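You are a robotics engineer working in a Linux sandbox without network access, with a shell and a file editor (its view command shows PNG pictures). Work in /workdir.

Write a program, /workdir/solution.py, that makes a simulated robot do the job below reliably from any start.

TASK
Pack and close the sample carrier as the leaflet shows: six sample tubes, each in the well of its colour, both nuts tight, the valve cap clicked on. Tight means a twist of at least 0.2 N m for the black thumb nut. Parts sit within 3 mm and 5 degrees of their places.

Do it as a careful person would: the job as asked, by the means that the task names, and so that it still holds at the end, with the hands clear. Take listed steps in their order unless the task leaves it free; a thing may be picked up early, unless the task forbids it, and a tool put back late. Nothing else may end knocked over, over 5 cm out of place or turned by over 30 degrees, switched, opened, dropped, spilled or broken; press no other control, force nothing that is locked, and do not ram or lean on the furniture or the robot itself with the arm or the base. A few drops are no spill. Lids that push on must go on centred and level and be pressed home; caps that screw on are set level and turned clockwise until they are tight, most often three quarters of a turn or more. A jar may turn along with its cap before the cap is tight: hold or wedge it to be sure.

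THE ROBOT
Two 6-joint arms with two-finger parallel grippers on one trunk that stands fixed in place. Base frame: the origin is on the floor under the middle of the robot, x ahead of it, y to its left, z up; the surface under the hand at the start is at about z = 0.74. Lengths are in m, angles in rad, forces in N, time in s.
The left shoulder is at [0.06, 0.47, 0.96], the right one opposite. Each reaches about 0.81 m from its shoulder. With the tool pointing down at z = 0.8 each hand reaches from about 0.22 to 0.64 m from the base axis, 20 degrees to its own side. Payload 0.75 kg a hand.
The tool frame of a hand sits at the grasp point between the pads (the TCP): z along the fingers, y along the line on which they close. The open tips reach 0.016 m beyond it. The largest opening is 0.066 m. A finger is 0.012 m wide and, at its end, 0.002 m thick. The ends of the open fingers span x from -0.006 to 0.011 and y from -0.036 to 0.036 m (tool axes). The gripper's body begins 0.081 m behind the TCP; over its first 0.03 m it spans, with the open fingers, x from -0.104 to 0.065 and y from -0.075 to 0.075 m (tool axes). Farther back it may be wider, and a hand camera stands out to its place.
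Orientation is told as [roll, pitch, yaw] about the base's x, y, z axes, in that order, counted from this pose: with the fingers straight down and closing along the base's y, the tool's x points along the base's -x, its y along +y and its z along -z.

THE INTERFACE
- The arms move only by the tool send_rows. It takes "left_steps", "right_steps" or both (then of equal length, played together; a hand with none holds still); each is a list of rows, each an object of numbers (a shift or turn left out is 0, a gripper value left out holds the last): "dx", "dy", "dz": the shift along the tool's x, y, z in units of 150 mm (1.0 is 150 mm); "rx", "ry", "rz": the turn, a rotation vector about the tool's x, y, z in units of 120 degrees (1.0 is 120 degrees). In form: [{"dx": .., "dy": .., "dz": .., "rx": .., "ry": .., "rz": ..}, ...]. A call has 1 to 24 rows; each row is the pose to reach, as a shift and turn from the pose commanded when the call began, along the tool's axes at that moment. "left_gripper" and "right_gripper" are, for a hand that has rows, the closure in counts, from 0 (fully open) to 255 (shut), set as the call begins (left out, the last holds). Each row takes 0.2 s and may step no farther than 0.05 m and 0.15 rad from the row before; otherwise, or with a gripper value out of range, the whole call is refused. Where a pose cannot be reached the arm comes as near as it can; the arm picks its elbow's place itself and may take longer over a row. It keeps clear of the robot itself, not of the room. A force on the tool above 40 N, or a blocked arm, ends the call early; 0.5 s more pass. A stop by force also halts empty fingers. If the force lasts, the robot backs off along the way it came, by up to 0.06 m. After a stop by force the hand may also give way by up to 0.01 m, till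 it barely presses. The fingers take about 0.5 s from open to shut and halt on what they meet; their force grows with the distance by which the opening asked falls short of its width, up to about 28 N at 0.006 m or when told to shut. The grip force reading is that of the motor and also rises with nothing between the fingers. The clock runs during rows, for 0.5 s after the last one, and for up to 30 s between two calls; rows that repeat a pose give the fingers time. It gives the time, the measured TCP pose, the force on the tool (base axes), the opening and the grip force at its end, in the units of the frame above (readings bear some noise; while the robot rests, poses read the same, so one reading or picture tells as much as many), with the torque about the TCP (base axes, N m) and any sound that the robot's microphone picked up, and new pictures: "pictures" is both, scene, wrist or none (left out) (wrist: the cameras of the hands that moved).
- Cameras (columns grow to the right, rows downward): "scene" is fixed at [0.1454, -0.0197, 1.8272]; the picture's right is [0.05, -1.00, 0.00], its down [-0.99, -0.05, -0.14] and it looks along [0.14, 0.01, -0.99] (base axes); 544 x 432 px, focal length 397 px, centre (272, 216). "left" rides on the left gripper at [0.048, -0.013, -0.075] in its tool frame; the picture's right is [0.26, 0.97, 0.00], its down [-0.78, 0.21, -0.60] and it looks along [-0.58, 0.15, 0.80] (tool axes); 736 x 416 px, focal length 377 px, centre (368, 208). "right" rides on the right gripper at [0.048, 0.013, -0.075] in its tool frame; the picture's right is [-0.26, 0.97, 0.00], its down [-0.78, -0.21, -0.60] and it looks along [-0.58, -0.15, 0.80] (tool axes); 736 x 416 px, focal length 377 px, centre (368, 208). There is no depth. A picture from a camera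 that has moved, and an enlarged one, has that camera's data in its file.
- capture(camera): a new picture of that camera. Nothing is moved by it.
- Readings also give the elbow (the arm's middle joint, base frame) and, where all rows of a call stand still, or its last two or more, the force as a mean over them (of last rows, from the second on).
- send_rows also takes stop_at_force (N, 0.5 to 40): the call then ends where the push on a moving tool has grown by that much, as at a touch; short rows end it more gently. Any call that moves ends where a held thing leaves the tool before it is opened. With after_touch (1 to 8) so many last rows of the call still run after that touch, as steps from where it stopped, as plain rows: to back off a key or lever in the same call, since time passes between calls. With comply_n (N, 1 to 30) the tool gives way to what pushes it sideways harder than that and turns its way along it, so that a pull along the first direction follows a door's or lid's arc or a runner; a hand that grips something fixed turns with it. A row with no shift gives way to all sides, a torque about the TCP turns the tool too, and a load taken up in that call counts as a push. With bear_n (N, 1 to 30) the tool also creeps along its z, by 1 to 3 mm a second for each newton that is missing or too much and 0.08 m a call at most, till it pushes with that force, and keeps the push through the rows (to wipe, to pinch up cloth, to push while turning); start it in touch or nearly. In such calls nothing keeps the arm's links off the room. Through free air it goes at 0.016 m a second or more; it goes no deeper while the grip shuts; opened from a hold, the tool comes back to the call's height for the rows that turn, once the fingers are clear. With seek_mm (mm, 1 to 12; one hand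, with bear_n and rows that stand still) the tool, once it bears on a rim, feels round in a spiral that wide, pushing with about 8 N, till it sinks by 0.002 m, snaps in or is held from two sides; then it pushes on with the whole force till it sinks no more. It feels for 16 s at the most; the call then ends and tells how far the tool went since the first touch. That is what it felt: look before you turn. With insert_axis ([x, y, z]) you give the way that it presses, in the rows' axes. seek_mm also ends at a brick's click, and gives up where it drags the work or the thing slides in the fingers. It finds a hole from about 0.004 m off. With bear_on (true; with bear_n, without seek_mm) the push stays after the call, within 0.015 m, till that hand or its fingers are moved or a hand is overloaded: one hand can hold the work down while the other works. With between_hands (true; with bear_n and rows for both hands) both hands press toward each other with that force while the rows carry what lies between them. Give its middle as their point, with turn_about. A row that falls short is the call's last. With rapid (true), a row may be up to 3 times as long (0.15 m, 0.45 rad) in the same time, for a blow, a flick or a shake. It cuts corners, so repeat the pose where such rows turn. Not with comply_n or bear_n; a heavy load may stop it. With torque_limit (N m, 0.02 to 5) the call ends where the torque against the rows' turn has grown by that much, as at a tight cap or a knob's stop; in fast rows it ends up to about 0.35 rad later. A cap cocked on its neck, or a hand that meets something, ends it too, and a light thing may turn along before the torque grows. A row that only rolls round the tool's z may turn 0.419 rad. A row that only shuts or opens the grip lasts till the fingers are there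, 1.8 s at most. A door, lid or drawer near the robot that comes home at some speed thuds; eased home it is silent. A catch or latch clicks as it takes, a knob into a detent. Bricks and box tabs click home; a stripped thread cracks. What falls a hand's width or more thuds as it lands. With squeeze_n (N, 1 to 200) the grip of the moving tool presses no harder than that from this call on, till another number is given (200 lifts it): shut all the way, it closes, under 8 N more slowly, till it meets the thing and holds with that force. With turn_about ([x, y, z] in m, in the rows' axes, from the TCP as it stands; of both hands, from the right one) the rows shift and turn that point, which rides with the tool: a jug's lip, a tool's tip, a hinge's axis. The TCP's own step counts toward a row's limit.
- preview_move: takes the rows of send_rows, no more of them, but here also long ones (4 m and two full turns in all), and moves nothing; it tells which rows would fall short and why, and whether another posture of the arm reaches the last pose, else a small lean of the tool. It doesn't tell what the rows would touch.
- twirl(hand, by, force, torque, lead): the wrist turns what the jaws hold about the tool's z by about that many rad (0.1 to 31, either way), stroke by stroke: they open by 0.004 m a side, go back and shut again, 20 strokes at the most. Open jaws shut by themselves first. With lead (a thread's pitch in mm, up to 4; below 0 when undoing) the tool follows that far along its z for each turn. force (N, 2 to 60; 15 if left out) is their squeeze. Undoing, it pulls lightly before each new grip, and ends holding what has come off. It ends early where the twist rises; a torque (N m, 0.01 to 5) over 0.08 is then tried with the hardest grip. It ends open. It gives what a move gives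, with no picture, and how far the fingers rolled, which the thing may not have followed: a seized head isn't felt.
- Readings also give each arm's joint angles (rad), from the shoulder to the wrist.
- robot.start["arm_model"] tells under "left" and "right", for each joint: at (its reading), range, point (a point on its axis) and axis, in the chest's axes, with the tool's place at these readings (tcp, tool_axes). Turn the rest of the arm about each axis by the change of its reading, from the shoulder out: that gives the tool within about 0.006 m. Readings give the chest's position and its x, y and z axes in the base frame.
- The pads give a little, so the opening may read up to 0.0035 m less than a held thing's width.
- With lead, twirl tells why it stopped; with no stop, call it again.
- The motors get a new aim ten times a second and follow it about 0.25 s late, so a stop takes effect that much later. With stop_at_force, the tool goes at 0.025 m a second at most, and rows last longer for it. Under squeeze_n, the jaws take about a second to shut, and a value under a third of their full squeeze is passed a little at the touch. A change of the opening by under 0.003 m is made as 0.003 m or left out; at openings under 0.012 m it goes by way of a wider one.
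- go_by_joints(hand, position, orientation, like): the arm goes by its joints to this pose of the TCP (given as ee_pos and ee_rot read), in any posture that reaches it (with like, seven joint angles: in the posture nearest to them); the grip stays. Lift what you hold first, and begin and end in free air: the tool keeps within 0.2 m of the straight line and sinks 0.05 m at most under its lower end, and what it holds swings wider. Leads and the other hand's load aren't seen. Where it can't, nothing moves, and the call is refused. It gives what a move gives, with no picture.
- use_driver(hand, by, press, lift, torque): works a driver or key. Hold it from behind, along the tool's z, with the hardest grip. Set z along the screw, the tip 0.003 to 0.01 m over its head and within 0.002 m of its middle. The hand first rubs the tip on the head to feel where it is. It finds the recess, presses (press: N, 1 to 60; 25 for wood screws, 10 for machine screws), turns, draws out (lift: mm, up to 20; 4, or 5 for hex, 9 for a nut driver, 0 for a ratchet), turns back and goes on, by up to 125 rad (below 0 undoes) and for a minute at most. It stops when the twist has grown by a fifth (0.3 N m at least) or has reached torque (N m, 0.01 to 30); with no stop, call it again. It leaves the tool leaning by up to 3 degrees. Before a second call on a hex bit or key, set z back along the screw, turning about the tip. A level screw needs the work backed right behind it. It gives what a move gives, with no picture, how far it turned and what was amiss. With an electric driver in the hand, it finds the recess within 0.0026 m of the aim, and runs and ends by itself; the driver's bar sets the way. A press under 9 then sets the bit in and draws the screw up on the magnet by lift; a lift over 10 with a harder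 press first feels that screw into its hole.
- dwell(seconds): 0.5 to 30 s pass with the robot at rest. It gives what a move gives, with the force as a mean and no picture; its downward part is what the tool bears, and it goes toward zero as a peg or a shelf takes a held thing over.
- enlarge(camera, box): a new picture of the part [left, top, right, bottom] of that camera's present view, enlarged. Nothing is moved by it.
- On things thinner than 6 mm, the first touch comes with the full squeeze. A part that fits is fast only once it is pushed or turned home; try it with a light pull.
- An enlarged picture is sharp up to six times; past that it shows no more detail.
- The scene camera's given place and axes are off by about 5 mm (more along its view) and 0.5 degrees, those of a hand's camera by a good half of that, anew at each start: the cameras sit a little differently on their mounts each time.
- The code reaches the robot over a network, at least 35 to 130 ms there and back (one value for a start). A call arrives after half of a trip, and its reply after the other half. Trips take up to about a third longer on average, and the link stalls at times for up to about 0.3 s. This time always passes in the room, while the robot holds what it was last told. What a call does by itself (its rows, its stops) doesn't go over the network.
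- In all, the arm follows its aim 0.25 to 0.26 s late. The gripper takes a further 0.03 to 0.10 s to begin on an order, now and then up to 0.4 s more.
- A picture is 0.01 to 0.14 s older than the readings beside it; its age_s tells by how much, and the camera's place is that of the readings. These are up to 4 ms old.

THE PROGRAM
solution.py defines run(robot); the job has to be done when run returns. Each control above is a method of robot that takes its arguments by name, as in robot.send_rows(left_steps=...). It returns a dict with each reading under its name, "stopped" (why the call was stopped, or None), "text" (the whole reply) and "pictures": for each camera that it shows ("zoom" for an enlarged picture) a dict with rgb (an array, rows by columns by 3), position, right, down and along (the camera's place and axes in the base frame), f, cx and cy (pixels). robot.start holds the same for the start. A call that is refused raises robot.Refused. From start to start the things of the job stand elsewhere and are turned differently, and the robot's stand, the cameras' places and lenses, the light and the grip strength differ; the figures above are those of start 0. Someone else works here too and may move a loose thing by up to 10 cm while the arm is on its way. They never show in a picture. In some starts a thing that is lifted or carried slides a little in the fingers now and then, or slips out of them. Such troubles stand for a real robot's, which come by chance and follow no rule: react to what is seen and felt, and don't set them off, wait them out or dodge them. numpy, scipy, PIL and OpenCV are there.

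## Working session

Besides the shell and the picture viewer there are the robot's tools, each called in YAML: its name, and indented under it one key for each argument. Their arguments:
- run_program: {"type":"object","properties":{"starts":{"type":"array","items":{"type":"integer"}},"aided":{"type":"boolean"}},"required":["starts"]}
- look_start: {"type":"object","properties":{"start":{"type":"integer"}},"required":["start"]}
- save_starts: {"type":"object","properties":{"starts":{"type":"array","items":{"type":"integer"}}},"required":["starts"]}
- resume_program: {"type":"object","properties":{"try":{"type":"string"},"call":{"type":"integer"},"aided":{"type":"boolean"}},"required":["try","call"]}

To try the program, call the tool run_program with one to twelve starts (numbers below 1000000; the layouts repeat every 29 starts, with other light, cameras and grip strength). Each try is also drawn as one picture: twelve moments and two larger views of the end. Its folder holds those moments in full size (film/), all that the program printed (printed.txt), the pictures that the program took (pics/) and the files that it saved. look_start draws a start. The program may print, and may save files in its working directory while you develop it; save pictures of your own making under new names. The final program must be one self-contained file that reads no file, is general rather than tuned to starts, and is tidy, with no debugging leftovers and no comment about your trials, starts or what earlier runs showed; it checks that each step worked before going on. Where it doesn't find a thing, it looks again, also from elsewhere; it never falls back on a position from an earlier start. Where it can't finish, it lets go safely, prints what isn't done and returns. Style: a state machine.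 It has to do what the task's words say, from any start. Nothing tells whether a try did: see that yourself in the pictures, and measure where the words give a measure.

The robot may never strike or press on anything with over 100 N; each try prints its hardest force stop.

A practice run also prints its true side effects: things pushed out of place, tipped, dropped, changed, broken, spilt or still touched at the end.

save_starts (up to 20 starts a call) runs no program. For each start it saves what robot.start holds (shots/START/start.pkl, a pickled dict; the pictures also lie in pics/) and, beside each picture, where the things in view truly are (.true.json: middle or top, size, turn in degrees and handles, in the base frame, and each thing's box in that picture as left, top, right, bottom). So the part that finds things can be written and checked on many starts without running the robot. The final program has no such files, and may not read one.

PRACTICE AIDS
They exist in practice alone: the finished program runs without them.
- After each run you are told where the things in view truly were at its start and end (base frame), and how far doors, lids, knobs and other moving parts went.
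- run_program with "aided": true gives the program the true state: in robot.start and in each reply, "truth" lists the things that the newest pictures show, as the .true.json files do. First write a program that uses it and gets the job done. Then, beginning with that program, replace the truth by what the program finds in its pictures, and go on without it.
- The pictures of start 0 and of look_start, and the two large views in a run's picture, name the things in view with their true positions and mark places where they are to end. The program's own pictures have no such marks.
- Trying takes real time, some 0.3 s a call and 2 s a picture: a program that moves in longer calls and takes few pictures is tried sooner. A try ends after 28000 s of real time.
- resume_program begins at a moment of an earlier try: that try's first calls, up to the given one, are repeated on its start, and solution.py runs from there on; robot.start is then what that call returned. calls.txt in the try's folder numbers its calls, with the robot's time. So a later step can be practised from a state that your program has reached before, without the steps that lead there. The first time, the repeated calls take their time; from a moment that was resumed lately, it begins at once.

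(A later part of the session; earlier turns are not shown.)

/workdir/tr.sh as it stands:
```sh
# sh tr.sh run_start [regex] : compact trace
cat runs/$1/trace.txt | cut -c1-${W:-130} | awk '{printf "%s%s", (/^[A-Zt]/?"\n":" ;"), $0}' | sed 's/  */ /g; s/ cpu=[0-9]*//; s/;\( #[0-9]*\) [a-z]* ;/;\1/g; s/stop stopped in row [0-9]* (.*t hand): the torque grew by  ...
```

run_program:
  starts: [208,212,223,229,218,209,217,215,220,222,203,231]

```text
start 208: the program ran to its end; ended at 2031 s after 969 calls; force stops 0; side effects: none; picture: runs/032_start208/film.png
truly, at the start (base frame, m): carrier base middle [0.605, 0.187, 0.759], turned -102.0 degrees; gasket ring middle [0.405, 0.483, 0.753], turned -81.0 degrees; desiccant cartridge middle [0.688, -0.089, 0.782], turned 117.0 degrees; keeper disc middle [0.396, 0.045, 0.75], turned -28.0 degrees; carrier bell middle [0.611, 0.513, 0.801], turned -83.0 degrees; red sample tube middle [0.65, -0.23, 0.771], turned 9.0 degrees; yellow sample tube middle [0.431, -0.187, 0.771], turned -142.0 degrees; green sample tube middle [0.702, -0.198, 0.771], turned -61.0 degrees; blue sample tube middle [0.584, -0.209, 0.771], turned -161.0 degrees; white sample tube middle [0.403, -0.096, 0.771], turned -135.0 degrees; orange sample tube middle [0.349, -0.057, 0.771], turned 45.0 degrees; black thumb nut middle [0.47, 0.324, 0.747], turned -93.0 degrees; black thumb nut middle [0.371, 0.375, 0.747], turned 145.0 degrees; valve cap middle [0.475, 0.182, 0.748], turned 139.0 degrees; gasket rest middle [0.405, 0.483, 0.745], turned -81.0 degrees
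truly, at the end (base frame, m): carrier base middle [0.475, 0.272, 0.759], turned -49.0 degrees; gasket ring middle [0.476, 0.272, 0.758], turned 7.0 degrees; desiccant cartridge middle [0.476, 0.272, 0.799], turned 131.0 degrees; keeper disc middle [0.476, 0.272, 0.828], turned 46.0 degrees; carrier bell middle [0.476, 0.272, 0.822], turned -49.0 degrees; blue sample tube middle [0.443, 0.283, 0.788], turned -67.0 degrees; white sample tube middle [0.449, 0.249, 0.788], turned -60.0 degrees; orange sample tube middle [0.482, 0.237, 0.788], turned 129.0 degrees; black thumb nut middle [0.537, 0.2, 0.776], turned 108.0 degrees; black thumb nut middle [0.413, 0.344, 0.776], turned -55.0 degrees; valve cap middle [0.476, 0.272, 0.879], turned 141.0 degrees; gasket rest middle [0.404, 0.483, 0.745], turned -82.0 degrees
t=1077 Setback in TOW: the carrier is not where it was seen
t=2031 The carrier is packed and closed.

start 212: the program ran to its end; ended at 1478 s after 736 calls; force stops 0; side effects: none; picture: runs/032_start212/film.png
truly, at the start (base frame, m): carrier base middle [0.588, 0.157, 0.759], turned -90.0 degrees; gasket ring middle [0.438, 0.472, 0.753], turned -101.0 degrees; desiccant cartridge middle [0.63, -0.013, 0.782], turned 140.0 degrees; keeper disc middle [0.335, -0.064, 0.75], turned -82.0 degrees; carrier bell middle [0.654, 0.555, 0.801], turned 47.0 degrees; red sample tube middle [0.445, -0.156, 0.771], turned -110.0 degrees; yellow sample tube middle [0.41, 0.066, 0.771], turned -89.0 degrees; green sample tube middle [0.573, -0.217, 0.771], turned 114.0 degrees; blue sample tube middle [0.298, 0.118, 0.771], turned 158.0 degrees; white sample tube middle [0.35, 0.104, 0.771], turned -163.0 degrees; orange sample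 tube middle [0.441, 0.12, 0.771], turned -170.0 degrees; black thumb nut middle [0.469, 0.355, 0.747], turned -101.0 degrees; black thumb nut middle [0.317, 0.245, 0.747], turned -101.0 degrees; valve cap middle [0.53, 0.33, 0.748], turned 85.0 degrees; gasket rest middle [0.438, 0.472, 0.745], turned -101.0 degrees; purple sample tube middle [0.509, -0.131, 0.775], turned -61.0 degrees
truly, at the end (base frame, m): carrier base middle [0.446, 0.23, 0.759], turned -39.0 degrees; gasket ring middle [0.446, 0.231, 0.758], turned -36.0 degrees; desiccant cartridge middle [0.446, 0.23, 0.799], turned -109.0 degrees; keeper disc middle [0.446, 0.231, 0.828], turned 0.0 degrees; carrier bell middle [0.446, 0.231, 0.821], turned 141.0 degrees; yellow sample tube middle [0.468, 0.257, 0.788], turned -52.0 degrees; green sample tube middle [0.433, 0.263, 0.788], turned -116.0 degrees; blue sample tube middle [0.411, 0.235, 0.788], turned -130.0 degrees; orange sample tube middle [0.458, 0.198, 0.788], turned -102.0 degrees; black thumb nut middle [0.52, 0.171, 0.776], turned 61.0 degrees; black thumb nut middle [0.372, 0.29, 0.776], turned -85.0 degrees; valve cap middle [0.446, 0.231, 0.879], turned 44.0 degrees; gasket rest middle [0.436, 0.472, 0.745], turned -100.0 degrees
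t=1478 The carrier is packed and closed.

start 223: the program ran to its end; ended at 1550 s after 778 calls; force stops 0; side effects: none; picture: runs/032_start223/film.png
truly, at the start (base frame, m): carrier base middle [0.568, 0.112, 0.759], turned 179.0 degrees; gasket ring middle [0.418, 0.432, 0.753], turned -107.0 degrees; desiccant cartridge middle [0.351, 0.143, 0.782], turned 178.0 degrees; keeper disc middle [0.43, -0.05, 0.75], turned -90.0 degrees; carrier bell middle [0.605, 0.528, 0.801], turned -103.0 degrees; red sample tube middle [0.691, -0.08, 0.771], turned 36.0 degrees; yellow sample tube middle [0.603, -0.21, 0.771], turned -61.0 degrees; green sample tube middle [0.47, 0.284, 0.771], turned -46.0 degrees; blue sample tube middle [0.391, -0.158, 0.771], turned 25.0 degrees; white sample tube middle [0.459, -0.182, 0.771], turned -34.0 degrees; orange sample tube middle [0.397, 0.075, 0.771], turned 39.0 degrees; black thumb nut middle [0.541, 0.261, 0.747], turned -49.0 degrees; black thumb nut middle [0.404, 0.304, 0.747], turned -31.0 degrees; valve cap middle [0.371, 0.254, 0.748], turned -58.0 degrees; purple sample tube middle [0.559, -0.131, 0.775], turned -61.0 degrees; gasket rest middle [0.418, 0.432, 0.745], turned -107.0 degrees
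truly, at the end (base frame, m): carrier base middle [0.426, 0.212, 0.759], turned 146.0 degrees; gasket ring middle [0.426, 0.212, 0.758], turned -115.0 degrees; desiccant cartridge middle [0.426, 0.212, 0.799], turned 152.0 degrees; keeper disc middle [0.426, 0.212, 0.828], turned -104.0 degrees; carrier bell middle [0.426, 0.212, 0.822], turned 146.0 degrees; red sample tube middle [0.391, 0.215, 0.788], turned 162.0 degrees; yellow sample tube middle [0.406, 0.183, 0.788], turned -41.0 degrees; green sample tube middle [0.441, 0.18, 0.788], turned -118.0 degrees; orange sample tube middle [0.411, 0.244, 0.788], turned 25.0 degrees; black thumb nut middle [0.504, 0.158, 0.776], turned 165.0 degrees; black thumb nut middle [0.347, 0.266, 0.776], turned 24.0 degrees; valve cap middle [0.427, 0.212, 0.879], turned -88.0 degrees; gasket rest middle [0.417, 0.432, 0.745], turned -107.0 degrees
t=1550 The carrier is packed and closed.

start 229: the program ran to its end; ended at 1686 s after 893 calls; force stops 0; side effects: none; picture: runs/032_start229/film.png
truly, at the start (base frame, m): carrier base middle [0.551, 0.142, 0.759], turned 108.0 degrees; gasket ring middle [0.425, 0.399, 0.753], turned -98.0 degrees; desiccant cartridge middle [0.626, -0.149, 0.782], turned -38.0 degrees; keeper disc middle [0.383, -0.084, 0.75], turned -90.0 degrees; carrier bell middle [0.639, 0.494, 0.801], turned -179.0 degrees; red sample tube middle [0.483, -0.129, 0.775], turned -123.0 degrees; yellow sample tube middle [0.651, -0.239, 0.771], turned 23.0 degrees; green sample tube middle [0.395, 0.094, 0.771], turned 115.0 degrees; blue sample tube middle [0.303, -0.026, 0.771], turned -118.0 degrees; white sample tube middle [0.626, -0.061, 0.771], turned 5.0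 degrees; orange sample tube middle [0.537, -0.257, 0.771], turned -62.0 degrees; black thumb nut middle [0.35, 0.255, 0.747], turned 97.0 degrees; black thumb nut middle [0.351, 0.028, 0.747], turned 62.0 degrees; valve cap middle [0.407, -0.181, 0.748], turned -156.0 degrees; purple sample tube middle [0.477, -0.173, 0.775], turned -69.0 degrees; sample holder middle [0.511, -0.111, 0.749], turned -98.0 degrees
truly, at the end (base frame, m): carrier base middle [0.42, 0.217, 0.759], turned 146.0 degrees; gasket ring middle [0.42, 0.217, 0.758], turned -64.0 degrees; desiccant cartridge middle [0.42, 0.217, 0.799], turned 21.0 degrees; keeper disc middle [0.42, 0.217, 0.828], turned -22.0 degrees; carrier bell middle [0.42, 0.217, 0.821], turned 146.0 degrees; red sample tube middle [0.385, 0.219, 0.788], turned -115.0 degrees; yellow sample tube middle [0.4, 0.187, 0.788], turned 122.0 degrees; green sample tube middle [0.436, 0.185, 0.788], turned 164.0 degrees; blue sample tube middle [0.455, 0.215, 0.788], turned -40.0 degrees; black thumb nut middle [0.341, 0.27, 0.776], turned 133.0 degrees; black thumb nut middle [0.499, 0.164, 0.776], turned -39.0 degrees; valve cap middle [0.42, 0.217, 0.879], turned -115.0 degrees; gasket rest middle [0.424, 0.399, 0.745], turned -98.0 degrees
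t=1458 Setback in TIGHTEN: the carrier is not where it was seen
t=1686 The carrier is packed and closed.

start 218: the program ran to its end; ended at 2551 s after 1210 calls; force stops 0; side effects: none; picture: runs/032_start218/film.png
truly, at the start (base frame, m): carrier base middle [0.55, 0.14, 0.759], turned -90.0 degrees; gasket ring middle [0.411, 0.419, 0.753], turned -101.0 degrees; desiccant cartridge middle [0.684, 0.063, 0.782], turned -16.0 degrees; keeper disc middle [0.389, -0.209, 0.75], turned -155.0 degrees; carrier bell middle [0.589, 0.453, 0.801], turned -88.0 degrees; red sample tube middle [0.489, -0.068, 0.771], turned -168.0 degrees; yellow sample tube middle [0.365, 0.161, 0.771], turned -126.0 degrees; green sample tube middle [0.677, 0.141, 0.771], turned 17.0 degrees; blue sample tube middle [0.42, -0.047, 0.771], turned -3.0 degrees; white sample tube middle [0.494, -0.128, 0.771], turned 44.0 degrees; orange sample tube middle [0.558, -0.254, 0.771], turned 33.0 degrees; black thumb nut middle [0.436, 0.076, 0.747], turned -100.0 degrees; black thumb nut middle [0.389, 0.222, 0.747], turned 18.0 degrees; valve cap middle [0.334, -0.089, 0.748], turned -158.0 degrees; gasket rest middle [0.411, 0.419, 0.745], turned -101.0 degrees; purple sample tube middle [0.559, -0.181, 0.775], turned -61.0 degrees
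truly, at the end (base frame, m): carrier base middle [0.54, 0.33, 0.759], turned -86.0 degrees; gasket ring middle [0.54, 0.33, 0.758], turned -152.0 degrees; desiccant cartridge middle [0.54, 0.331, 0.799], turned 47.0 degrees; keeper disc middle [0.54, 0.331, 0.829], turned -121.0 degrees; carrier bell middle [0.54, 0.33, 0.821], turned -86.0 degrees; red sample tube middle [0.559, 0.302, 0.788], turned -124.0 degrees; yellow sample tube middle [0.575, 0.333, 0.788], turned -168.0 degrees; green sample tube middle [0.556, 0.362, 0.788], turned 50.0 degrees; blue sample tube middle [0.521, 0.36, 0.788], turned 21.0 degrees; white sample tube middle [0.505, 0.328, 0.788], turned 151.0 degrees; orange sample tube middle [0.525, 0.299, 0.788], turned 92.0 degrees; black thumb nut middle [0.546, 0.236, 0.776], turned -110.0 degrees; black thumb nut middle [0.534, 0.425, 0.776], turned 41.0 degrees; valve cap middle [0.334, -0.089, 0.748], turned -158.0 degrees; gasket rest middle [0.407, 0.418, 0.745], turned -98.0 degrees
t=1836 Setback in TIGHTEN: the carrier is not where it was seen
t=2215 Setback in TIGHTEN: the carrier is not where it was seen
t=2542 Setback in TIGHTEN: the carrier is not where it was seen
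t=2542 Giving up: too many setbacks
t=2551 Not done: the valve cap is not packed, the nuts are not tight

start 209: the program ran to its end; ended at 731 s after 511 calls; force stops 0; side effects: none; picture: runs/032_start209/film.png
truly, at the start (base frame, m): carrier base middle [0.407, 0.098, 0.759], turned 159.0 degrees; gasket ring middle [0.237, 0.374, 0.753], turned -86.0 degrees; desiccant cartridge middle [0.197, 0.169, 0.782], turned -12.0 degrees; keeper disc middle [0.29, -0.075, 0.75], turned -90.0 degrees; carrier bell middle [0.444, 0.484, 0.801], turned -94.0 degrees; red sample tube middle [0.197, -0.174, 0.771], turned -40.0 degrees; yellow sample tube middle [0.277, -0.193, 0.771], turned -96.0 degrees; green sample tube middle [0.19, -0.032, 0.771], turned 121.0 degrees; blue sample tube middle [0.52, -0.109, 0.771], turned -92.0 degrees; white sample tube middle [0.578, -0.236, 0.771], turned 44.0 degrees; orange sample tube middle [0.528, -0.044, 0.771], turned 131.0 degrees; black thumb nut middle [0.41, 0.289, 0.747], turned 107.0 degrees; black thumb nut middle [0.497, 0.264, 0.747], turned -92.0 degrees; valve cap middle [0.207, 0.096, 0.748], turned 135.0 degrees; sample carrier leaflet middle [0.68, 0.07, 0.873], turned -86.0 degrees; gasket rest middle [0.237, 0.374, 0.745], turned -86.0 degrees
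truly, at the end (base frame, m): carrier base middle [0.407, 0.098, 0.759], turned 159.0 degrees; gasket ring middle [0.407, 0.098, 0.758], turned -146.0 degrees; desiccant cartridge middle [0.197, 0.169, 0.782], turned -12.0 degrees; keeper disc middle [0.29, -0.075, 0.75], turned -90.0 degrees; carrier bell middle [0.444, 0.484, 0.801], turned -94.0 degrees; red sample tube middle [0.197, -0.174, 0.771], turned -40.0 degrees; yellow sample tube middle [0.277, -0.193, 0.771], turned -96.0 degrees; green sample tube middle [0.429, 0.07, 0.788], turned -169.0 degrees; blue sample tube middle [0.442, 0.103, 0.788], turned -61.0 degrees; white sample tube middle [0.42, 0.13, 0.788], turned 124.0 degrees; orange sample tube middle [0.385, 0.125, 0.788], turned -149.0 degrees; black thumb nut middle [0.41, 0.289, 0.747], turned 107.0 degrees; black thumb nut middle [0.497, 0.264, 0.747], turned -92.0 degrees; valve cap middle [0.207, 0.096, 0.748], turned 135.0 degrees; gasket rest middle [0.235, 0.375, 0.745], turned -85.0 degrees; purple sample tube middle [0.409, -0.181, 0.775], turned -61.0 degrees
t=431 Setback in SHIFT: the red tube is not where it was seen
t=578 Setback in SHIFT: the red tube is not where it was seen
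t=722 Setback in SHIFT: the red tube is not where it was seen
t=722 Giving up: too many setbacks
t=730 Not done: the red tube is not packed, the yellow tube is not packed, the desiccant is not packed, the keeper is not packed, the bell is not packed, the first nut is not packed, the second nut is not packed, the valve cap is not packed, the nuts are not tight

start 217: the program ran to its end; ended at 1584 s after 758 calls; force stops 0; side effects: none; picture: runs/032_start217/film.png
truly, at the start (base frame, m): carrier base middle [0.49, 0.261, 0.759], turned -75.0 degrees; gasket ring middle [0.338, 0.48, 0.753], turned -92.0 degrees; desiccant cartridge middle [0.619, 0.032, 0.782], turned 159.0 degrees; keeper disc middle [0.384, 0.02, 0.75], turned -85.0 degrees; carrier bell middle [0.595, 0.611, 0.801], turned -147.0 degrees; red sample tube middle [0.66, -0.102, 0.771], turned 78.0 degrees; yellow sample tube middle [0.351, 0.177, 0.771], turned 115.0 degrees; green sample tube middle [0.523, -0.156, 0.771], turned 123.0 degrees; blue sample tube middle [0.371, -0.07, 0.771], turned 126.0 degrees; white sample tube middle [0.583, -0.158, 0.771], turned 16.0 degrees; orange sample tube middle [0.663, -0.035, 0.771], turned -108.0 degrees; black thumb nut middle [0.304, 0.243, 0.747], turned -175.0 degrees; black thumb nut middle [0.313, 0.105, 0.747], turned 45.0 degrees; valve cap middle [0.418, -0.126, 0.748], turned -12.0 degrees; gasket rest middle [0.338, 0.48, 0.745], turned -92.0 degrees
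truly, at the end (base frame, m): carrier base middle [0.488, 0.262, 0.759], turned -74.0 degrees; gasket ring middle [0.488, 0.261, 0.758], turned -104.0 degrees; desiccant cartridge middle [0.488, 0.262, 0.799], turned -81.0 degrees; keeper disc middle [0.488, 0.262, 0.828], turned -64.0 degrees; carrier bell middle [0.489, 0.261, 0.821], turned 106.0 degrees; red sample tube middle [0.513, 0.238, 0.788], turned 162.0 degrees; white sample tube middle [0.455, 0.252, 0.788], turned 86.0 degrees; orange sample tube middle [0.48, 0.228, 0.788], turned 34.0 degrees; black thumb nut middle [0.514, 0.17, 0.776], turned -89.0 degrees; valve cap middle [0.489, 0.261, 0.879], turned 41.0 degrees; gasket rest middle [0.335, 0.479, 0.745], turned -89.0 degrees
t=1584 The carrier is packed and closed.

start 215: the program ran to its end; ended at 1683 s after 794 calls; force stops 0; side effects: none; picture: runs/032_start215/film.png
truly, at the start (base frame, m): carrier base middle [0.509, 0.16, 0.759], turned 98.0 degrees; gasket ring middle [0.378, 0.443, 0.753], turned -91.0 degrees; desiccant cartridge middle [0.412, -0.004, 0.782], turned -97.0 degrees; keeper disc middle [0.38, -0.1, 0.75], turned -90.0 degrees; carrier bell middle [0.525, 0.437, 0.801], turned 92.0 degrees; red sample tube middle [0.293, 0.022, 0.771], turned 114.0 degrees; yellow sample tube middle [0.459, -0.139, 0.771], turned -173.0 degrees; green sample tube middle [0.625, 0.011, 0.771], turned -96.0 degrees; blue sample tube middle [0.672, -0.156, 0.771], turned -145.0 degrees; white sample tube middle [0.352, -0.197, 0.771], turned 44.0 degrees; orange sample tube middle [0.413, -0.227, 0.771], turned -7.0 degrees; black thumb nut middle [0.363, 0.112, 0.747], turned -141.0 degrees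; black thumb nut middle [0.635, 0.235, 0.747], turned -12.0 degrees; valve cap middle [0.294, -0.055, 0.748], turned -123.0 degrees; purple sample tube middle [0.509, -0.181, 0.775], turned -61.0 degrees; sample holder middle [0.535, -0.115, 0.749], turned -90.0 degrees
truly, at the end (base frame, m): carrier base middle [0.506, 0.157, 0.759], turned 101.0 degrees; gasket ring middle [0.506, 0.157, 0.758], turned -113.0 degrees; desiccant cartridge middle [0.506, 0.158, 0.799], turned -64.0 degrees; keeper disc middle [0.506, 0.158, 0.828], turned -39.0 degrees; carrier bell middle [0.507, 0.157, 0.822], turned 101.0 degrees; yellow sample tube middle [0.472, 0.151, 0.788], turned 179.0 degrees; green sample tube middle [0.495, 0.125, 0.788], turned -11.0 degrees; blue sample tube middle [0.529, 0.131, 0.788], turned -133.0 degrees; black thumb nut middle [0.488, 0.251, 0.776], turned -89.0 degrees; black thumb nut middle [0.525, 0.064, 0.776], turned -68.0 degrees; valve cap middle [0.507, 0.157, 0.879], turned -83.0 degrees; gasket rest middle [0.373, 0.443, 0.745], turned -87.0 degrees
t=1683 The carrier is packed and closed.

start 220: the program ran to its end; ended at 1699 s after 870 calls; force stops 0; side effects: none; picture: runs/032_start220/film.png
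truly, at the start (base frame, m): carrier base middle [0.5, 0.09, 0.759], turned -90.0 degrees; gasket ring middle [0.38, 0.389, 0.753], turned -77.0 degrees; desiccant cartridge middle [0.311, -0.117, 0.782], turned 102.0 degrees; keeper disc middle [0.389, -0.205, 0.75], turned -175.0 degrees; carrier bell middle [0.542, 0.348, 0.801], turned 87.0 degrees; red sample tube middle [0.711, -0.116, 0.771], turned 107.0 degrees; yellow sample tube middle [0.342, -0.032, 0.771], turned 55.0 degrees; green sample tube middle [0.332, 0.032, 0.771], turned 154.0 degrees; blue sample tube middle [0.665, -0.213, 0.771], turned 154.0 degrees; white sample tube middle [0.371, 0.088, 0.771], turned 5.0 degrees; orange sample tube middle [0.658, -0.124, 0.771], turned 36.0 degrees; black thumb nut middle [0.387, 0.28, 0.747], turned 2.0 degrees; black thumb nut middle [0.625, 0.2, 0.747], turned 116.0 degrees; valve cap middle [0.441, -0.071, 0.748], turned -40.0 degrees; purple sample tube middle [0.509, -0.231, 0.775], turned -61.0 degrees; sample holder middle [0.535, -0.165, 0.749], turned -90.0 degrees
truly, at the end (base frame, m): carrier base middle [0.501, 0.09, 0.759], turned -91.0 degrees; gasket ring middle [0.501, 0.09, 0.758], turned -80.0 degrees; desiccant cartridge middle [0.501, 0.09, 0.799], turned 131.0 degrees; keeper disc middle [0.501, 0.089, 0.828], turned -136.0 degrees; carrier bell middle [0.502, 0.089, 0.822], turned 89.0 degrees; red sample tube middle [0.518, 0.059, 0.788], turned 86.0 degrees; yellow sample tube middle [0.536, 0.089, 0.788], turned 54.0 degrees; green sample tube middle [0.519, 0.12, 0.788], turned 174.0 degrees; blue sample tube middle [0.484, 0.12, 0.788], turned -167.0 degrees; white sample tube middle [0.466, 0.09, 0.788], turned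 15.0 degrees; orange sample tube middle [0.483, 0.06, 0.788], turned -23.0 degrees; black thumb nut middle [0.502, 0.185, 0.776], turned 116.0 degrees; black thumb nut middle [0.5, -0.005, 0.776], turned -19.0 degrees; valve cap middle [0.502, 0.089, 0.879], turned -32.0 degrees; gasket rest middle [0.377, 0.389, 0.745], turned -78.0 degrees; purple sample tube middle [0.509, -0.231, 0.775], turned -61.0 degrees
t=1698 The carrier is packed and closed.

start 222: the program ran to its end; ended at 1605 s after 813 calls; force stops 0; side effects: none; picture: runs/032_start222/film.png
truly, at the start (base frame, m): carrier base middle [0.48, 0.093, 0.759], turned -96.0 degrees; gasket ring middle [0.365, 0.343, 0.753], turned -94.0 degrees; desiccant cartridge middle [0.447, -0.21, 0.782], turned -173.0 degrees; keeper disc middle [0.345, -0.204, 0.75], turned -25.0 degrees; carrier bell middle [0.552, 0.379, 0.801], turned -104.0 degrees; red sample tube middle [0.648, -0.081, 0.771], turned 7.0 degrees; yellow sample tube middle [0.667, -0.248, 0.771], turned 41.0 degrees; green sample tube middle [0.4, -0.058, 0.771], turned -3.0 degrees; blue sample tube middle [0.725, -0.164, 0.771], turned -115.0 degrees; white sample tube middle [0.342, -0.047, 0.771], turned -157.0 degrees; orange sample tube middle [0.639, 0.185, 0.771], turned 136.0 degrees; black thumb nut middle [0.45, -0.073, 0.747], turned 90.0 degrees; black thumb nut middle [0.348, 0.181, 0.747], turned 37.0 degrees; valve cap middle [0.595, -0.006, 0.748], turned 31.0 degrees; purple sample tube middle [0.509, -0.231, 0.775], turned -61.0 degrees; sample holder middle [0.535, -0.165, 0.749], turned -90.0 degrees
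truly, at the end (base frame, m): carrier base middle [0.472, 0.091, 0.759], turned -93.0 degrees; gasket ring middle [0.472, 0.091, 0.758], turned -116.0 degrees; desiccant cartridge middle [0.472, 0.091, 0.799], turned -121.0 degrees; keeper disc middle [0.471, 0.091, 0.829], turned 8.0 degrees; carrier bell middle [0.472, 0.091, 0.822], turned -93.0 degrees; red sample tube middle [0.488, 0.06, 0.788], turned 50.0 degrees; yellow sample tube middle [0.507, 0.09, 0.788], turned 74.0 degrees; green sample tube middle [0.491, 0.121, 0.788], turned 19.0 degrees; blue sample tube middle [0.456, 0.122, 0.788], turned -51.0 degrees; white sample tube middle [0.437, 0.093, 0.788], turned -134.0 degrees; orange sample tube middle [0.453, 0.062, 0.788], turned 139.0 degrees; black thumb nut middle [0.467, -0.004, 0.776], turned -41.0 degrees; black thumb nut middle [0.477, 0.186, 0.776], turned 66.0 degrees; valve cap middle [0.472, 0.091, 0.879], turned 12.0 degrees; gasket rest middle [0.362, 0.343, 0.745], turned -92.0 degrees; purple sample tube middle [0.509, -0.231, 0.775], turned -61.0 degrees
t=1605 The carrier is packed and closed.

start 203: the program ran to its end; ended at 1493 s after 741 calls; force stops 0; side effects: none; picture: runs/032_start203/film.png
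truly, at the start (base frame, m): carrier base middle [0.45, 0.095, 0.759], turned -89.0 degrees; gasket ring middle [0.308, 0.365, 0.753], turned -83.0 degrees; desiccant cartridge middle [0.57, -0.062, 0.782], turned 62.0 degrees; keeper disc middle [0.29, -0.192, 0.75], turned 50.0 degrees; carrier bell middle [0.505, 0.36, 0.801], turned -104.0 degrees; red sample tube middle [0.64, -0.261, 0.771], turned 172.0 degrees; yellow sample tube middle [0.452, -0.057, 0.771], turned -57.0 degrees; green sample tube middle [0.588, -0.016, 0.771], turned 6.0 degrees; blue sample tube middle [0.323, -0.033, 0.771], turned 40.0 degrees; white sample tube middle [0.589, -0.176, 0.771], turned -116.0 degrees; orange sample tube middle [0.337, 0.066, 0.771], turned -87.0 degrees; black thumb nut middle [0.268, 0.039, 0.747], turned 22.0 degrees; black thumb nut middle [0.569, 0.103, 0.747], turned 38.0 degrees; valve cap middle [0.306, 0.132, 0.748], turned 32.0 degrees; purple sample tube middle [0.459, -0.231, 0.775], turned -61.0 degrees; sample holder middle [0.485, -0.165, 0.749], turned -90.0 degrees
truly, at the end (base frame, m): carrier base middle [0.448, 0.094, 0.759], turned -89.0 degrees; gasket ring middle [0.448, 0.094, 0.758], turned -117.0 degrees; desiccant cartridge middle [0.448, 0.094, 0.799], turned 82.0 degrees; keeper disc middle [0.448, 0.094, 0.828], turned 80.0 degrees; carrier bell middle [0.448, 0.094, 0.821], turned -89.0 degrees; red sample tube middle [0.466, 0.065, 0.788], turned -88.0 degrees; yellow sample tube middle [0.483, 0.096, 0.788], turned -36.0 degrees; green sample tube middle [0.465, 0.125, 0.788], turned -65.0 degrees; blue sample tube middle [0.43, 0.124, 0.788], turned 10.0 degrees; white sample tube middle [0.413, 0.093, 0.788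], turned -66.0 degrees; orange sample tube middle [0.431, 0.064, 0.788], turned -75.0 degrees; black thumb nut middle [0.45, -0.001, 0.776], turned -71.0 degrees; valve cap middle [0.448, 0.094, 0.879], turned 40.0 degrees; gasket rest middle [0.306, 0.367, 0.745], turned -84.0 degrees; purple sample tube middle [0.459, -0.231, 0.775], turned -61.0 degrees
t=1493 The carrier is packed and closed.

start 231: the program ran to its end; ended at 1599 s after 801 calls; force stops 0; side effects: none; picture: runs/032_start231/film.png
truly, at the start (base frame, m): carrier base middle [0.471, 0.173, 0.759], turned 88.0 degrees; gasket ring middle [0.381, 0.387, 0.753], turned -94.0 degrees; desiccant cartridge middle [0.639, -0.228, 0.782], turned 159.0 degrees; keeper disc middle [0.332, -0.107, 0.75], turned -10.0 degrees; carrier bell middle [0.576, 0.445, 0.801], turned 175.0 degrees; red sample tube middle [0.615, 0.02, 0.771], turned -14.0 degrees; yellow sample tube middle [0.337, 0.06, 0.771], turned 2.0 degrees; green sample tube middle [0.292, 0.196, 0.771], turned 160.0 degrees; blue sample tube middle [0.425, 0.018, 0.771], turned 165.0 degrees; white sample tube middle [0.632, -0.172, 0.771], turned -143.0 degrees; orange sample tube middle [0.428, -0.131, 0.771], turned -81.0 degrees; black thumb nut middle [0.458, 0.551, 0.747], turned 146.0 degrees; black thumb nut middle [0.598, 0.141, 0.747], turned -152.0 degrees; valve cap middle [0.318, 0.286, 0.748], turned -25.0 degrees; gasket rest middle [0.381, 0.387, 0.745], turned -94.0 degrees; purple sample tube middle [0.509, -0.181, 0.775], turned -61.0 degrees
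truly, at the end (base frame, m): carrier base middle [0.467, 0.175, 0.759], turned 86.0 degrees; gasket ring middle [0.467, 0.175, 0.758], turned -112.0 degrees; desiccant cartridge middle [0.467, 0.174, 0.799], turned -119.0 degrees; keeper disc middle [0.466, 0.174, 0.828], turned 38.0 degrees; carrier bell middle [0.467, 0.174, 0.821], turned 86.0 degrees; yellow sample tube middle [0.432, 0.177, 0.788], turned -40.0 degrees; green sample tube middle [0.448, 0.146, 0.788], turned 169.0 degrees; blue sample tube middle [0.483, 0.144, 0.788], turned -156.0 degrees; black thumb nut middle [0.473, 0.269, 0.776], turned 78.0 degrees; black thumb nut middle [0.461, 0.08, 0.776], turned 158.0 degrees; valve cap middle [0.467, 0.174, 0.879], turned -25.0 degrees; gasket rest middle [0.378, 0.387, 0.745], turned -92.0 degrees
t=1599 The carrier is packed and closed.
```

```bash
cd /workdir; ls; wc -l src/*; W=170 sh tr.sh 032_start218 'Setback|TIGHTEN|carrier|tow|Tow' | head -80
```

```text
__pycache__
ed.py
exp
lay.py
mk.sh
mont.py
pics
reach.py
runs
sheet.py
shots
solution.py
src
src_c4
src_c6
start0
tr.sh
truth.json
v
   129 src/a_head.py
   245 src/b_arm.py
   268 src/c_vision.py
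   302 src/d_parts.py
   111 src/e_eyes.py
   252 src/f_plan.py
   411 src/g_hand.py
   197 src/h_find.py
   420 src/i_job.py
  2335 total
SET_NUT first nut t=714 call=424 ; #162 hold [-0.2 0.1 -0.1 -0.2 0.5 -0. ] 0.81 39 ; #163 carrier [-1.4 -1.3 -0.7 0.3 -0.2 0.6] 0.69 76 ; stud [-0.4 0.7 0. ] 0.92 ; settle 2 0.73 ; on [-0.4 0.4 5.9]
RUN_DOWN first nut t=732 call=434 ; strokes ('left', array([ 5., 60.])) ; #166 nut [-0. -0.2 0. ] 0.94 ; #167 carrier [-1.2 -1.3 -1.4 0.3 0.2 0.2] 0.81 54 ; proud 4.58 5.70
TOW first nut t=944 call=497 ; #170 nut [-0.9 -1.9 0.1] 0.84 ; #171 carrier [-0.2 1.7 -0.7 0.1 0.1 1.7] 0.91 63 ; proud 0.35 1.03 ; towed [ 0.6 -24.3 -1. ] 24.10
SET_NUT second nut t=1036 call=558 ; #194 hold [ 0.3 -0.2 -0.3 0.1 -0.1 0. ] 0.81 39 ; #195 carrier [-0. -0.2 -0. -0.4 -0.1 0.1] 0.68 120 ; stud [-0. -0.4 -0. ] 0.71 ; settle 3 0.61 ; on [0. 0.2 5.4]
TIGHTEN second nut t=1058 call=569 ; #198 nut [-0.1 0. -0.1] 0.92 ; #199 carrier [-0.1 -0.1 0.1 0.1 -0. 0.2] 0.89 58 ; proud 5.58 5.70 ; TQ 16.48 24.10 ; #232 nut [-0.5 0.1 0.3] 0.85 ; #233 carrier [-3.4 2.9 -0.1 -0. 0. -0.5] 0.11 57
Setback in TIGHTEN: the carrier is not where it was seen
TIGHTEN second nut t=1884 call=891 ; #254 nut [ 0. -0.1 -0.4] 0.81 ; #255 carrier [ 0.1 -0.4 0.6 0.1 0.1 0.2] 0.91 52 ; proud -0.60 0.00 ; TQ 11.11 24.10 ; #280 nut [-3.8 -0.5 0.1] 0.82 ; #281 carrier [-3.3 -0.2 0.1 0. -0. 0.9] 0.08 58
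Setback in TIGHTEN: the carrier is not where it was seen
TIGHTEN second nut t=2264 call=1078 ; #302 nut [ 0.2 -0.4 -0.2] 0.80 ; #303 carrier [-0.2 -0.6 0.8 0.2 0.1 0.2] 0.94 53 ; proud -0.68 0.00 ; TQ 8.48 24.10 ; #324 nut [-5.1 -0.7 0.2] 0.84 ; #325 carrier [-1.1 4.4 0.1 0. -0. -0. ] 0.05 66
Setback in TIGHTEN: the carrier is not where it was seen
```

```bash
cd /workdir; cat src/h_find.py
```

```text
# ---------------------------------------------------------------- finding the parts on the table

PALETTE = dict(table=(200, 188, 160), grey=(190, 189, 181), beads=(195, 160, 115), red=(240, 90, 85),
               orange=(265, 160, 75), yellow=(265, 240, 105), green=(105, 165, 110), blue=(100, 140, 220),
               purple=(150, 105, 190))
TINTS = (*PALETTE, 'white', 'dark')
UNSEEN = len(TINTS)
PAINTS = {**{tint: tint for tint in TINTS}, 'white': 'white grey', 'orange': 'orange beads'}
RESTING = np.array([5 * MM, 5 * MM, 0.2 * MM, 0.001, 0.001, 0.08])


def chroma(rgb):
    rgb = np.asarray(rgb, np.float32) + 3
    return rgb / rgb.sum(-1, keepdims=True)


def mark_tints(views):
    """Names the colour of each pixel in one camera's views, with the table as the measure of light and cast."""
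    fingers = np.max([view.cue('bright') for view in views], 0)
    fingers = cv2.dilate(np.uint8(fingers < 0.45 * np.percentile(fingers, 75)), np.ones((7, 7))) > 0
    samples = np.array([view.rgb[~fingers][::23] for view in views])
    table = np.median(samples.reshape(-1, 3), 0)
    palette = chroma(list(PALETTE.values()))
    for view, colours in zip(views, samples):
        apart = np.linalg.norm(chroma(colours) - chroma(table), axis=1)
        smooth = view.cue('any')
        rgb = smooth * np.float32(PALETTE['table'] / np.median(colours[apart <= np.percentile(apart, 30)], 0))
        tints = (2 * chroma(rgb) @ palette.T - np.square(palette).sum(1)).argmax(-1)
        level = rgb.max(-1)
        tints[(tints == TINTS.index('grey')) & (level > 215) | (smooth.min(-1) > 235 * view.gain)] = TINTS.index('white')
        tints[(tints <= TINTS.index('grey')) & (level < 110) | (level < 45)] = TINTS.index('dark')
        tints[fingers] = UNSEEN
        view.hidden, view.tints = np.float32(fingers), np.uint8(tints)


def ring(*radii, at=(0, 0)):
    return np.concatenate([at + radius * MM * spokes(np.arange(1 + 3 * radius) * 2 * np.pi / (1 + 3 * radius))[:, :2]
                           for radius in radii])


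def strip(start, end, *sides):
    return np.array([(x, y) for x in np.arange(start, end + 1) for y in sides]) * MM


def belt(discs, *margins):
    return np.concatenate([rounded(np.array(discs) + [0, 0, margin * MM], 0, '').points[:, :2] for margin in margins])


def tube_marks(colour):
    paint = PAINTS[colour]
    return [(60, ring(4, 8, 10), paint, 1), (28, ring(5, 10, 12), 'not table', 0.75), (56, ring(0, 4, 8), colour, 0.6),
            (60, ring(19), 'not ' + paint, 0.6), (15, ring(24, 34), 'table', 0.6)]


def standing_marks():
    """What shows each part, in the order of search: heights in mm, places, their tints, the share that is enough."""
    metal = 'white grey'
    nut = [(12, ring(5, 8, 10), 'dark', 1), (12, ring(18), 'not dark', 1), (0, ring(22), 'table', 0.7)]
    return {
        'base': [(33, ring(10, 30, 40, 48), 'not table white', 1), (33, ring(20, 35, 50), 'not table white grey dark', 0.2),
                 (15, belt(PLATE, -6), metal, 1), (15, ring(10, 20, at=(0.085, 0)), metal, 1),
                 (15, ring(10, 20, at=(-0.085, 0)), metal, 1), (5, belt(PLATE, 10), 'table', 0.9)],
        'holder': [(18, belt(RACK, -4), 'grey', 0.9), (18, strip(-80, 80, -22, 22), 'grey dark', 0.9),
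                   (5, belt(RACK, 10), 'table', 0.9)],
        'keeper': [(3, ring(26, 34, 43), metal, 1), (3, ring(34, 43), 'white', 0.8), (0, ring(53, 57), 'table', 1)],
        'bell': [(8, belt(FLANGE, -5), metal, 1), (8, ring(8, at=(0.09, 0)), metal, 0.8), (8, ring(8, at=(-0.09, 0)), metal, 0.8),
                 (4, belt(FLANGE, 7), 'table', 0.8), (105, ring(0, 5, 10), metal + ' dark', 0.7)],
        'gasket': [(13, ring(55, 56, 57), 'green', 1), (13, ring(47, 66), 'not green', 1)],
        **{f'{colour} tube': tube_marks(colour) for colour in ('purple', *COLOURS) if colour != 'white'},
        'desiccant': [(25, ring(0, 4, 8), 'beads orange', 0.7), (55, ring(0, 4, 8), 'beads orange', 0.6),
                      (82, ring(0, 4, 8), 'not beads orange', 1), (82, ring(0, 4, 8), 'not table', 0.6), (15, ring(24, 34), 'table', 0.6),
                      (50, ring(19), 'not beads orange', 0.7)],
        'white tube': tube_marks('white'),
        'first nut': nut,
        'second nut': nut,
        'valve cap': [(11, ring(0, 3, 5), 'red', 1), (11, ring(14), 'not red', 1), (0, ring(18), 'table', 0.7)]}


def lying_marks(part):
    """The same for a part on its side, with its axis along x; none for one that cannot lie so."""
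    if part.name == 'desiccant':
        return [(11, strip(14, 40, -6, 0, 6), 'beads orange', 0.9), (11, strip(44, 70, -6, 0, 6), 'beads orange', 0.9),
                (11, np.r_[strip(-6, 6, 0), strip(78, 90, 0)], 'not beads orange', 0.9),
                (11, strip(0, 84, -18, 18), 'table', 0.7)]
    if part.is_tube:
        paint = PAINTS[part.name.split()[0]]
        return [(14, strip(20, 38, -10, 0, 10), paint + ' white grey', 0.8), (14, strip(53, 60, -7, 0, 7), paint, 0.9),
                (14, strip(67, 72, -6, 0, 6), 'not ' + paint, 0.8), (14, strip(0, 10, -6, 0, 6), 'not ' + paint, 0.6),
                (14, strip(15, 62, -20, 20), 'table', 0.7)]
    return []


MARKS = standing_marks()


class Survey:
    """Views of the table from above, in which the parts are sought by their colours."""
    CORNER, SPAN = np.array([0.15, -0.55]), np.array([0.65, 1.3])

    def __init__(self, views):
        self.views = views
        self.tints = [view.tints.copy() for view in views]

    def counts(self, height, names, step):
        """For each place at that height, how many views show one of those tints, and how many show it at all."""
        plane = np.array([[0, step, self.CORNER[0]], [step, 0, self.CORNER[1]], [0, 0, TABLE + height], [0, 0, 1]])
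        wanted = np.zeros(256, np.uint8)
        wanted[:UNSEEN] = np.isin(TINTS, names.split()) != names.startswith('not')
        agree = seen = 0
        for view, tints in zip(self.views, self.tints):
            lens = np.c_[view.f * np.eye(3, 2), [*view.centre, 1]]
            laid = cv2.warpPerspective(tints, lens @ inv(view.pose)[:3] @ plane, np.int32(self.SPAN / step)[::-1].tolist(),
                                       flags=cv2.INTER_NEAREST | cv2.WARP_INVERSE_MAP, borderValue=UNSEEN)
            agree, seen = agree + cv2.LUT(laid, wanted), seen + np.uint8(laid < UNSEEN)
        return np.dstack([agree, seen]).astype(np.float32)

    @staticmethod
    def shares(counts, cells):
        """The share of views that agree with a mark, for every place of its part; little seen counts for little."""
        cells = np.round(cells).astype(int)
        reach = abs(cells).max()
        kernel = np.zeros((2 * reach + 1,) * 2, np.float32)
        np.add.at(kernel, tuple((cells + reach).T), 1 / len(cells))
        sums = np.maximum(cv2.filter2D(counts, -1, kernel, borderType=cv2.BORDER_CONSTANT), 0)
        return (sums[..., 0] + 0.08) / (sums[..., 1] + 0.3)

    def candidates(self, marks, yaws):
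        """Scores and poses of the places where the marks agree best, the best first."""
        step = 0.005 if abs(marks[-1][1]).max() > 0.09 or len(marks) > 4 and len(yaws) > 1 else 0.0025
        counts, scores = [self.counts(height * MM, names, step) for height, _, names, _ in marks], []
        for yaw in yaws:
            shares = np.minimum([self.shares(count, places @ turn(Z * yaw)[:2, :2].T / step) / enough
                                 for count, (_, places, _, enough) in zip(counts, marks)], 1)
            scores.append(np.sqrt(shares.min(0) * shares.mean(0)))
        best, turns = np.max(scores, 0), np.argmax(scores, 0)
        for _ in range(4):
            cell = np.unravel_index(best.argmax(), best.shape)
            if best[cell] > 0.52:
                yield best[cell], upright([*self.CORNER + step * np.array(cell), TABLE], yaws[turns[cell]])
            cv2.circle(best, (int(cell[1]), int(cell[0])), int(0.02 / step), 0, -1)

    def proven(self, part, shape, pose):
        """The pose fitted to the shape's edges, and the share of these that show."""
        middle = carry(pose, [Z * part.height / 2])
        views = [view for view in self.views if view.shows(view.pixels(middle))[0]] or self.views
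        slack = (RESTING.reshape(2, 3) @ abs(pose[:3, :3])).ravel()
        fit = refine(views, shape, pose, slack, (6, 4, 3, 2))
        return fit.support, levelled(fit.pose)

    def seek(self, part, marks, shape, foot=lambda place: 0.0):
        """How well the part shows where it shows best, and its pose there; foot tells on what it stands at a place."""
        turnable = part.radius > 0.07
        postures = [(marks, HEADINGS / 2 if turnable else [0.0], np.eye(4))]
        if part.handled and lying_marks(part):
            postures.append((lying_marks(part), HEADINGS, shift(z=part.radius) @ turn(Y * np.pi / 2)))
        found = [(0.0, None)]
        for marks, yaws, posture in postures:
            for score, pose in self.candidates(marks, yaws):
                support, pose = self.proven(part, shape, shift(z=foot(pose[:3, 3])) @ pose @ posture)
                doubts = sum(flat(pose[:3, 3] - old[:3, 3]) < 0.015 and lies(old) == lies(pose) for old in part.missed_at)
                found.append((0.6 * score + 0.4 * support - 0.1 * doubts, pose))
                if found[-1][0] > 0.8:
                    break
        return max(found, key=by_score)

    def share(self, place, height, places, names):
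        """The share of pixels at those places round a place that have one of the tints."""
        points = np.c_[places + place[:2], np.full(len(places), TABLE + height)]
        tints = []
        for view in self.views:
            pixels = view.pixels(points)
            tints += [TINTS[view.tints[row, column]] for column, row in np.int32(pixels[view.shows(pixels)].round())]
        return np.isin(tints, names.split()).sum() / (len(tints) + 1)

    def table_front(self, nearest):
        """How far ahead the table begins: the last rise in brightness all across, short of the nearest thing on it."""
        aheads = np.arange(0.13, nearest + 0.02, 0.004)
        grid, rises = np.stack(np.meshgrid(aheads, np.arange(-0.2, 0.3, 0.01), TABLE), -1)[:, :, 0], []
        for view in self.views:
            pixels = view.pixels(grid)
            level = np.ma.array(np.log(sample(view.cue('bright'), pixels) + 10), mask=~view.shows(pixels))
            rises.append(level[:, 6:] - level[:, :-6])
        edges = aheads[3:-3][np.ma.median(np.ma.concatenate(rises), 0).filled(0) > 0.2]
        return edges[-1] - 0.01 if len(edges) else nearest - 0.01

    def account_for(self, part):
        """Blanks a part that is known, so that it is not taken for another."""
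        for view, tints in zip(self.views, self.tints):
            covered = np.zeros_like(tints)
            for hull in part.hulls(part.pose, 2 * MM):
                cv2.fillConvexPoly(covered, cv2.convexHull(np.int32(view.pixels(hull))), 1)
            if part.name == 'holder':
                tints[(covered > 0) & np.isin(tints, [TINTS.index('grey'), TINTS.index('dark')])] = TINTS.index('table')
            else:
                tints[covered > 0] = UNSEEN
```

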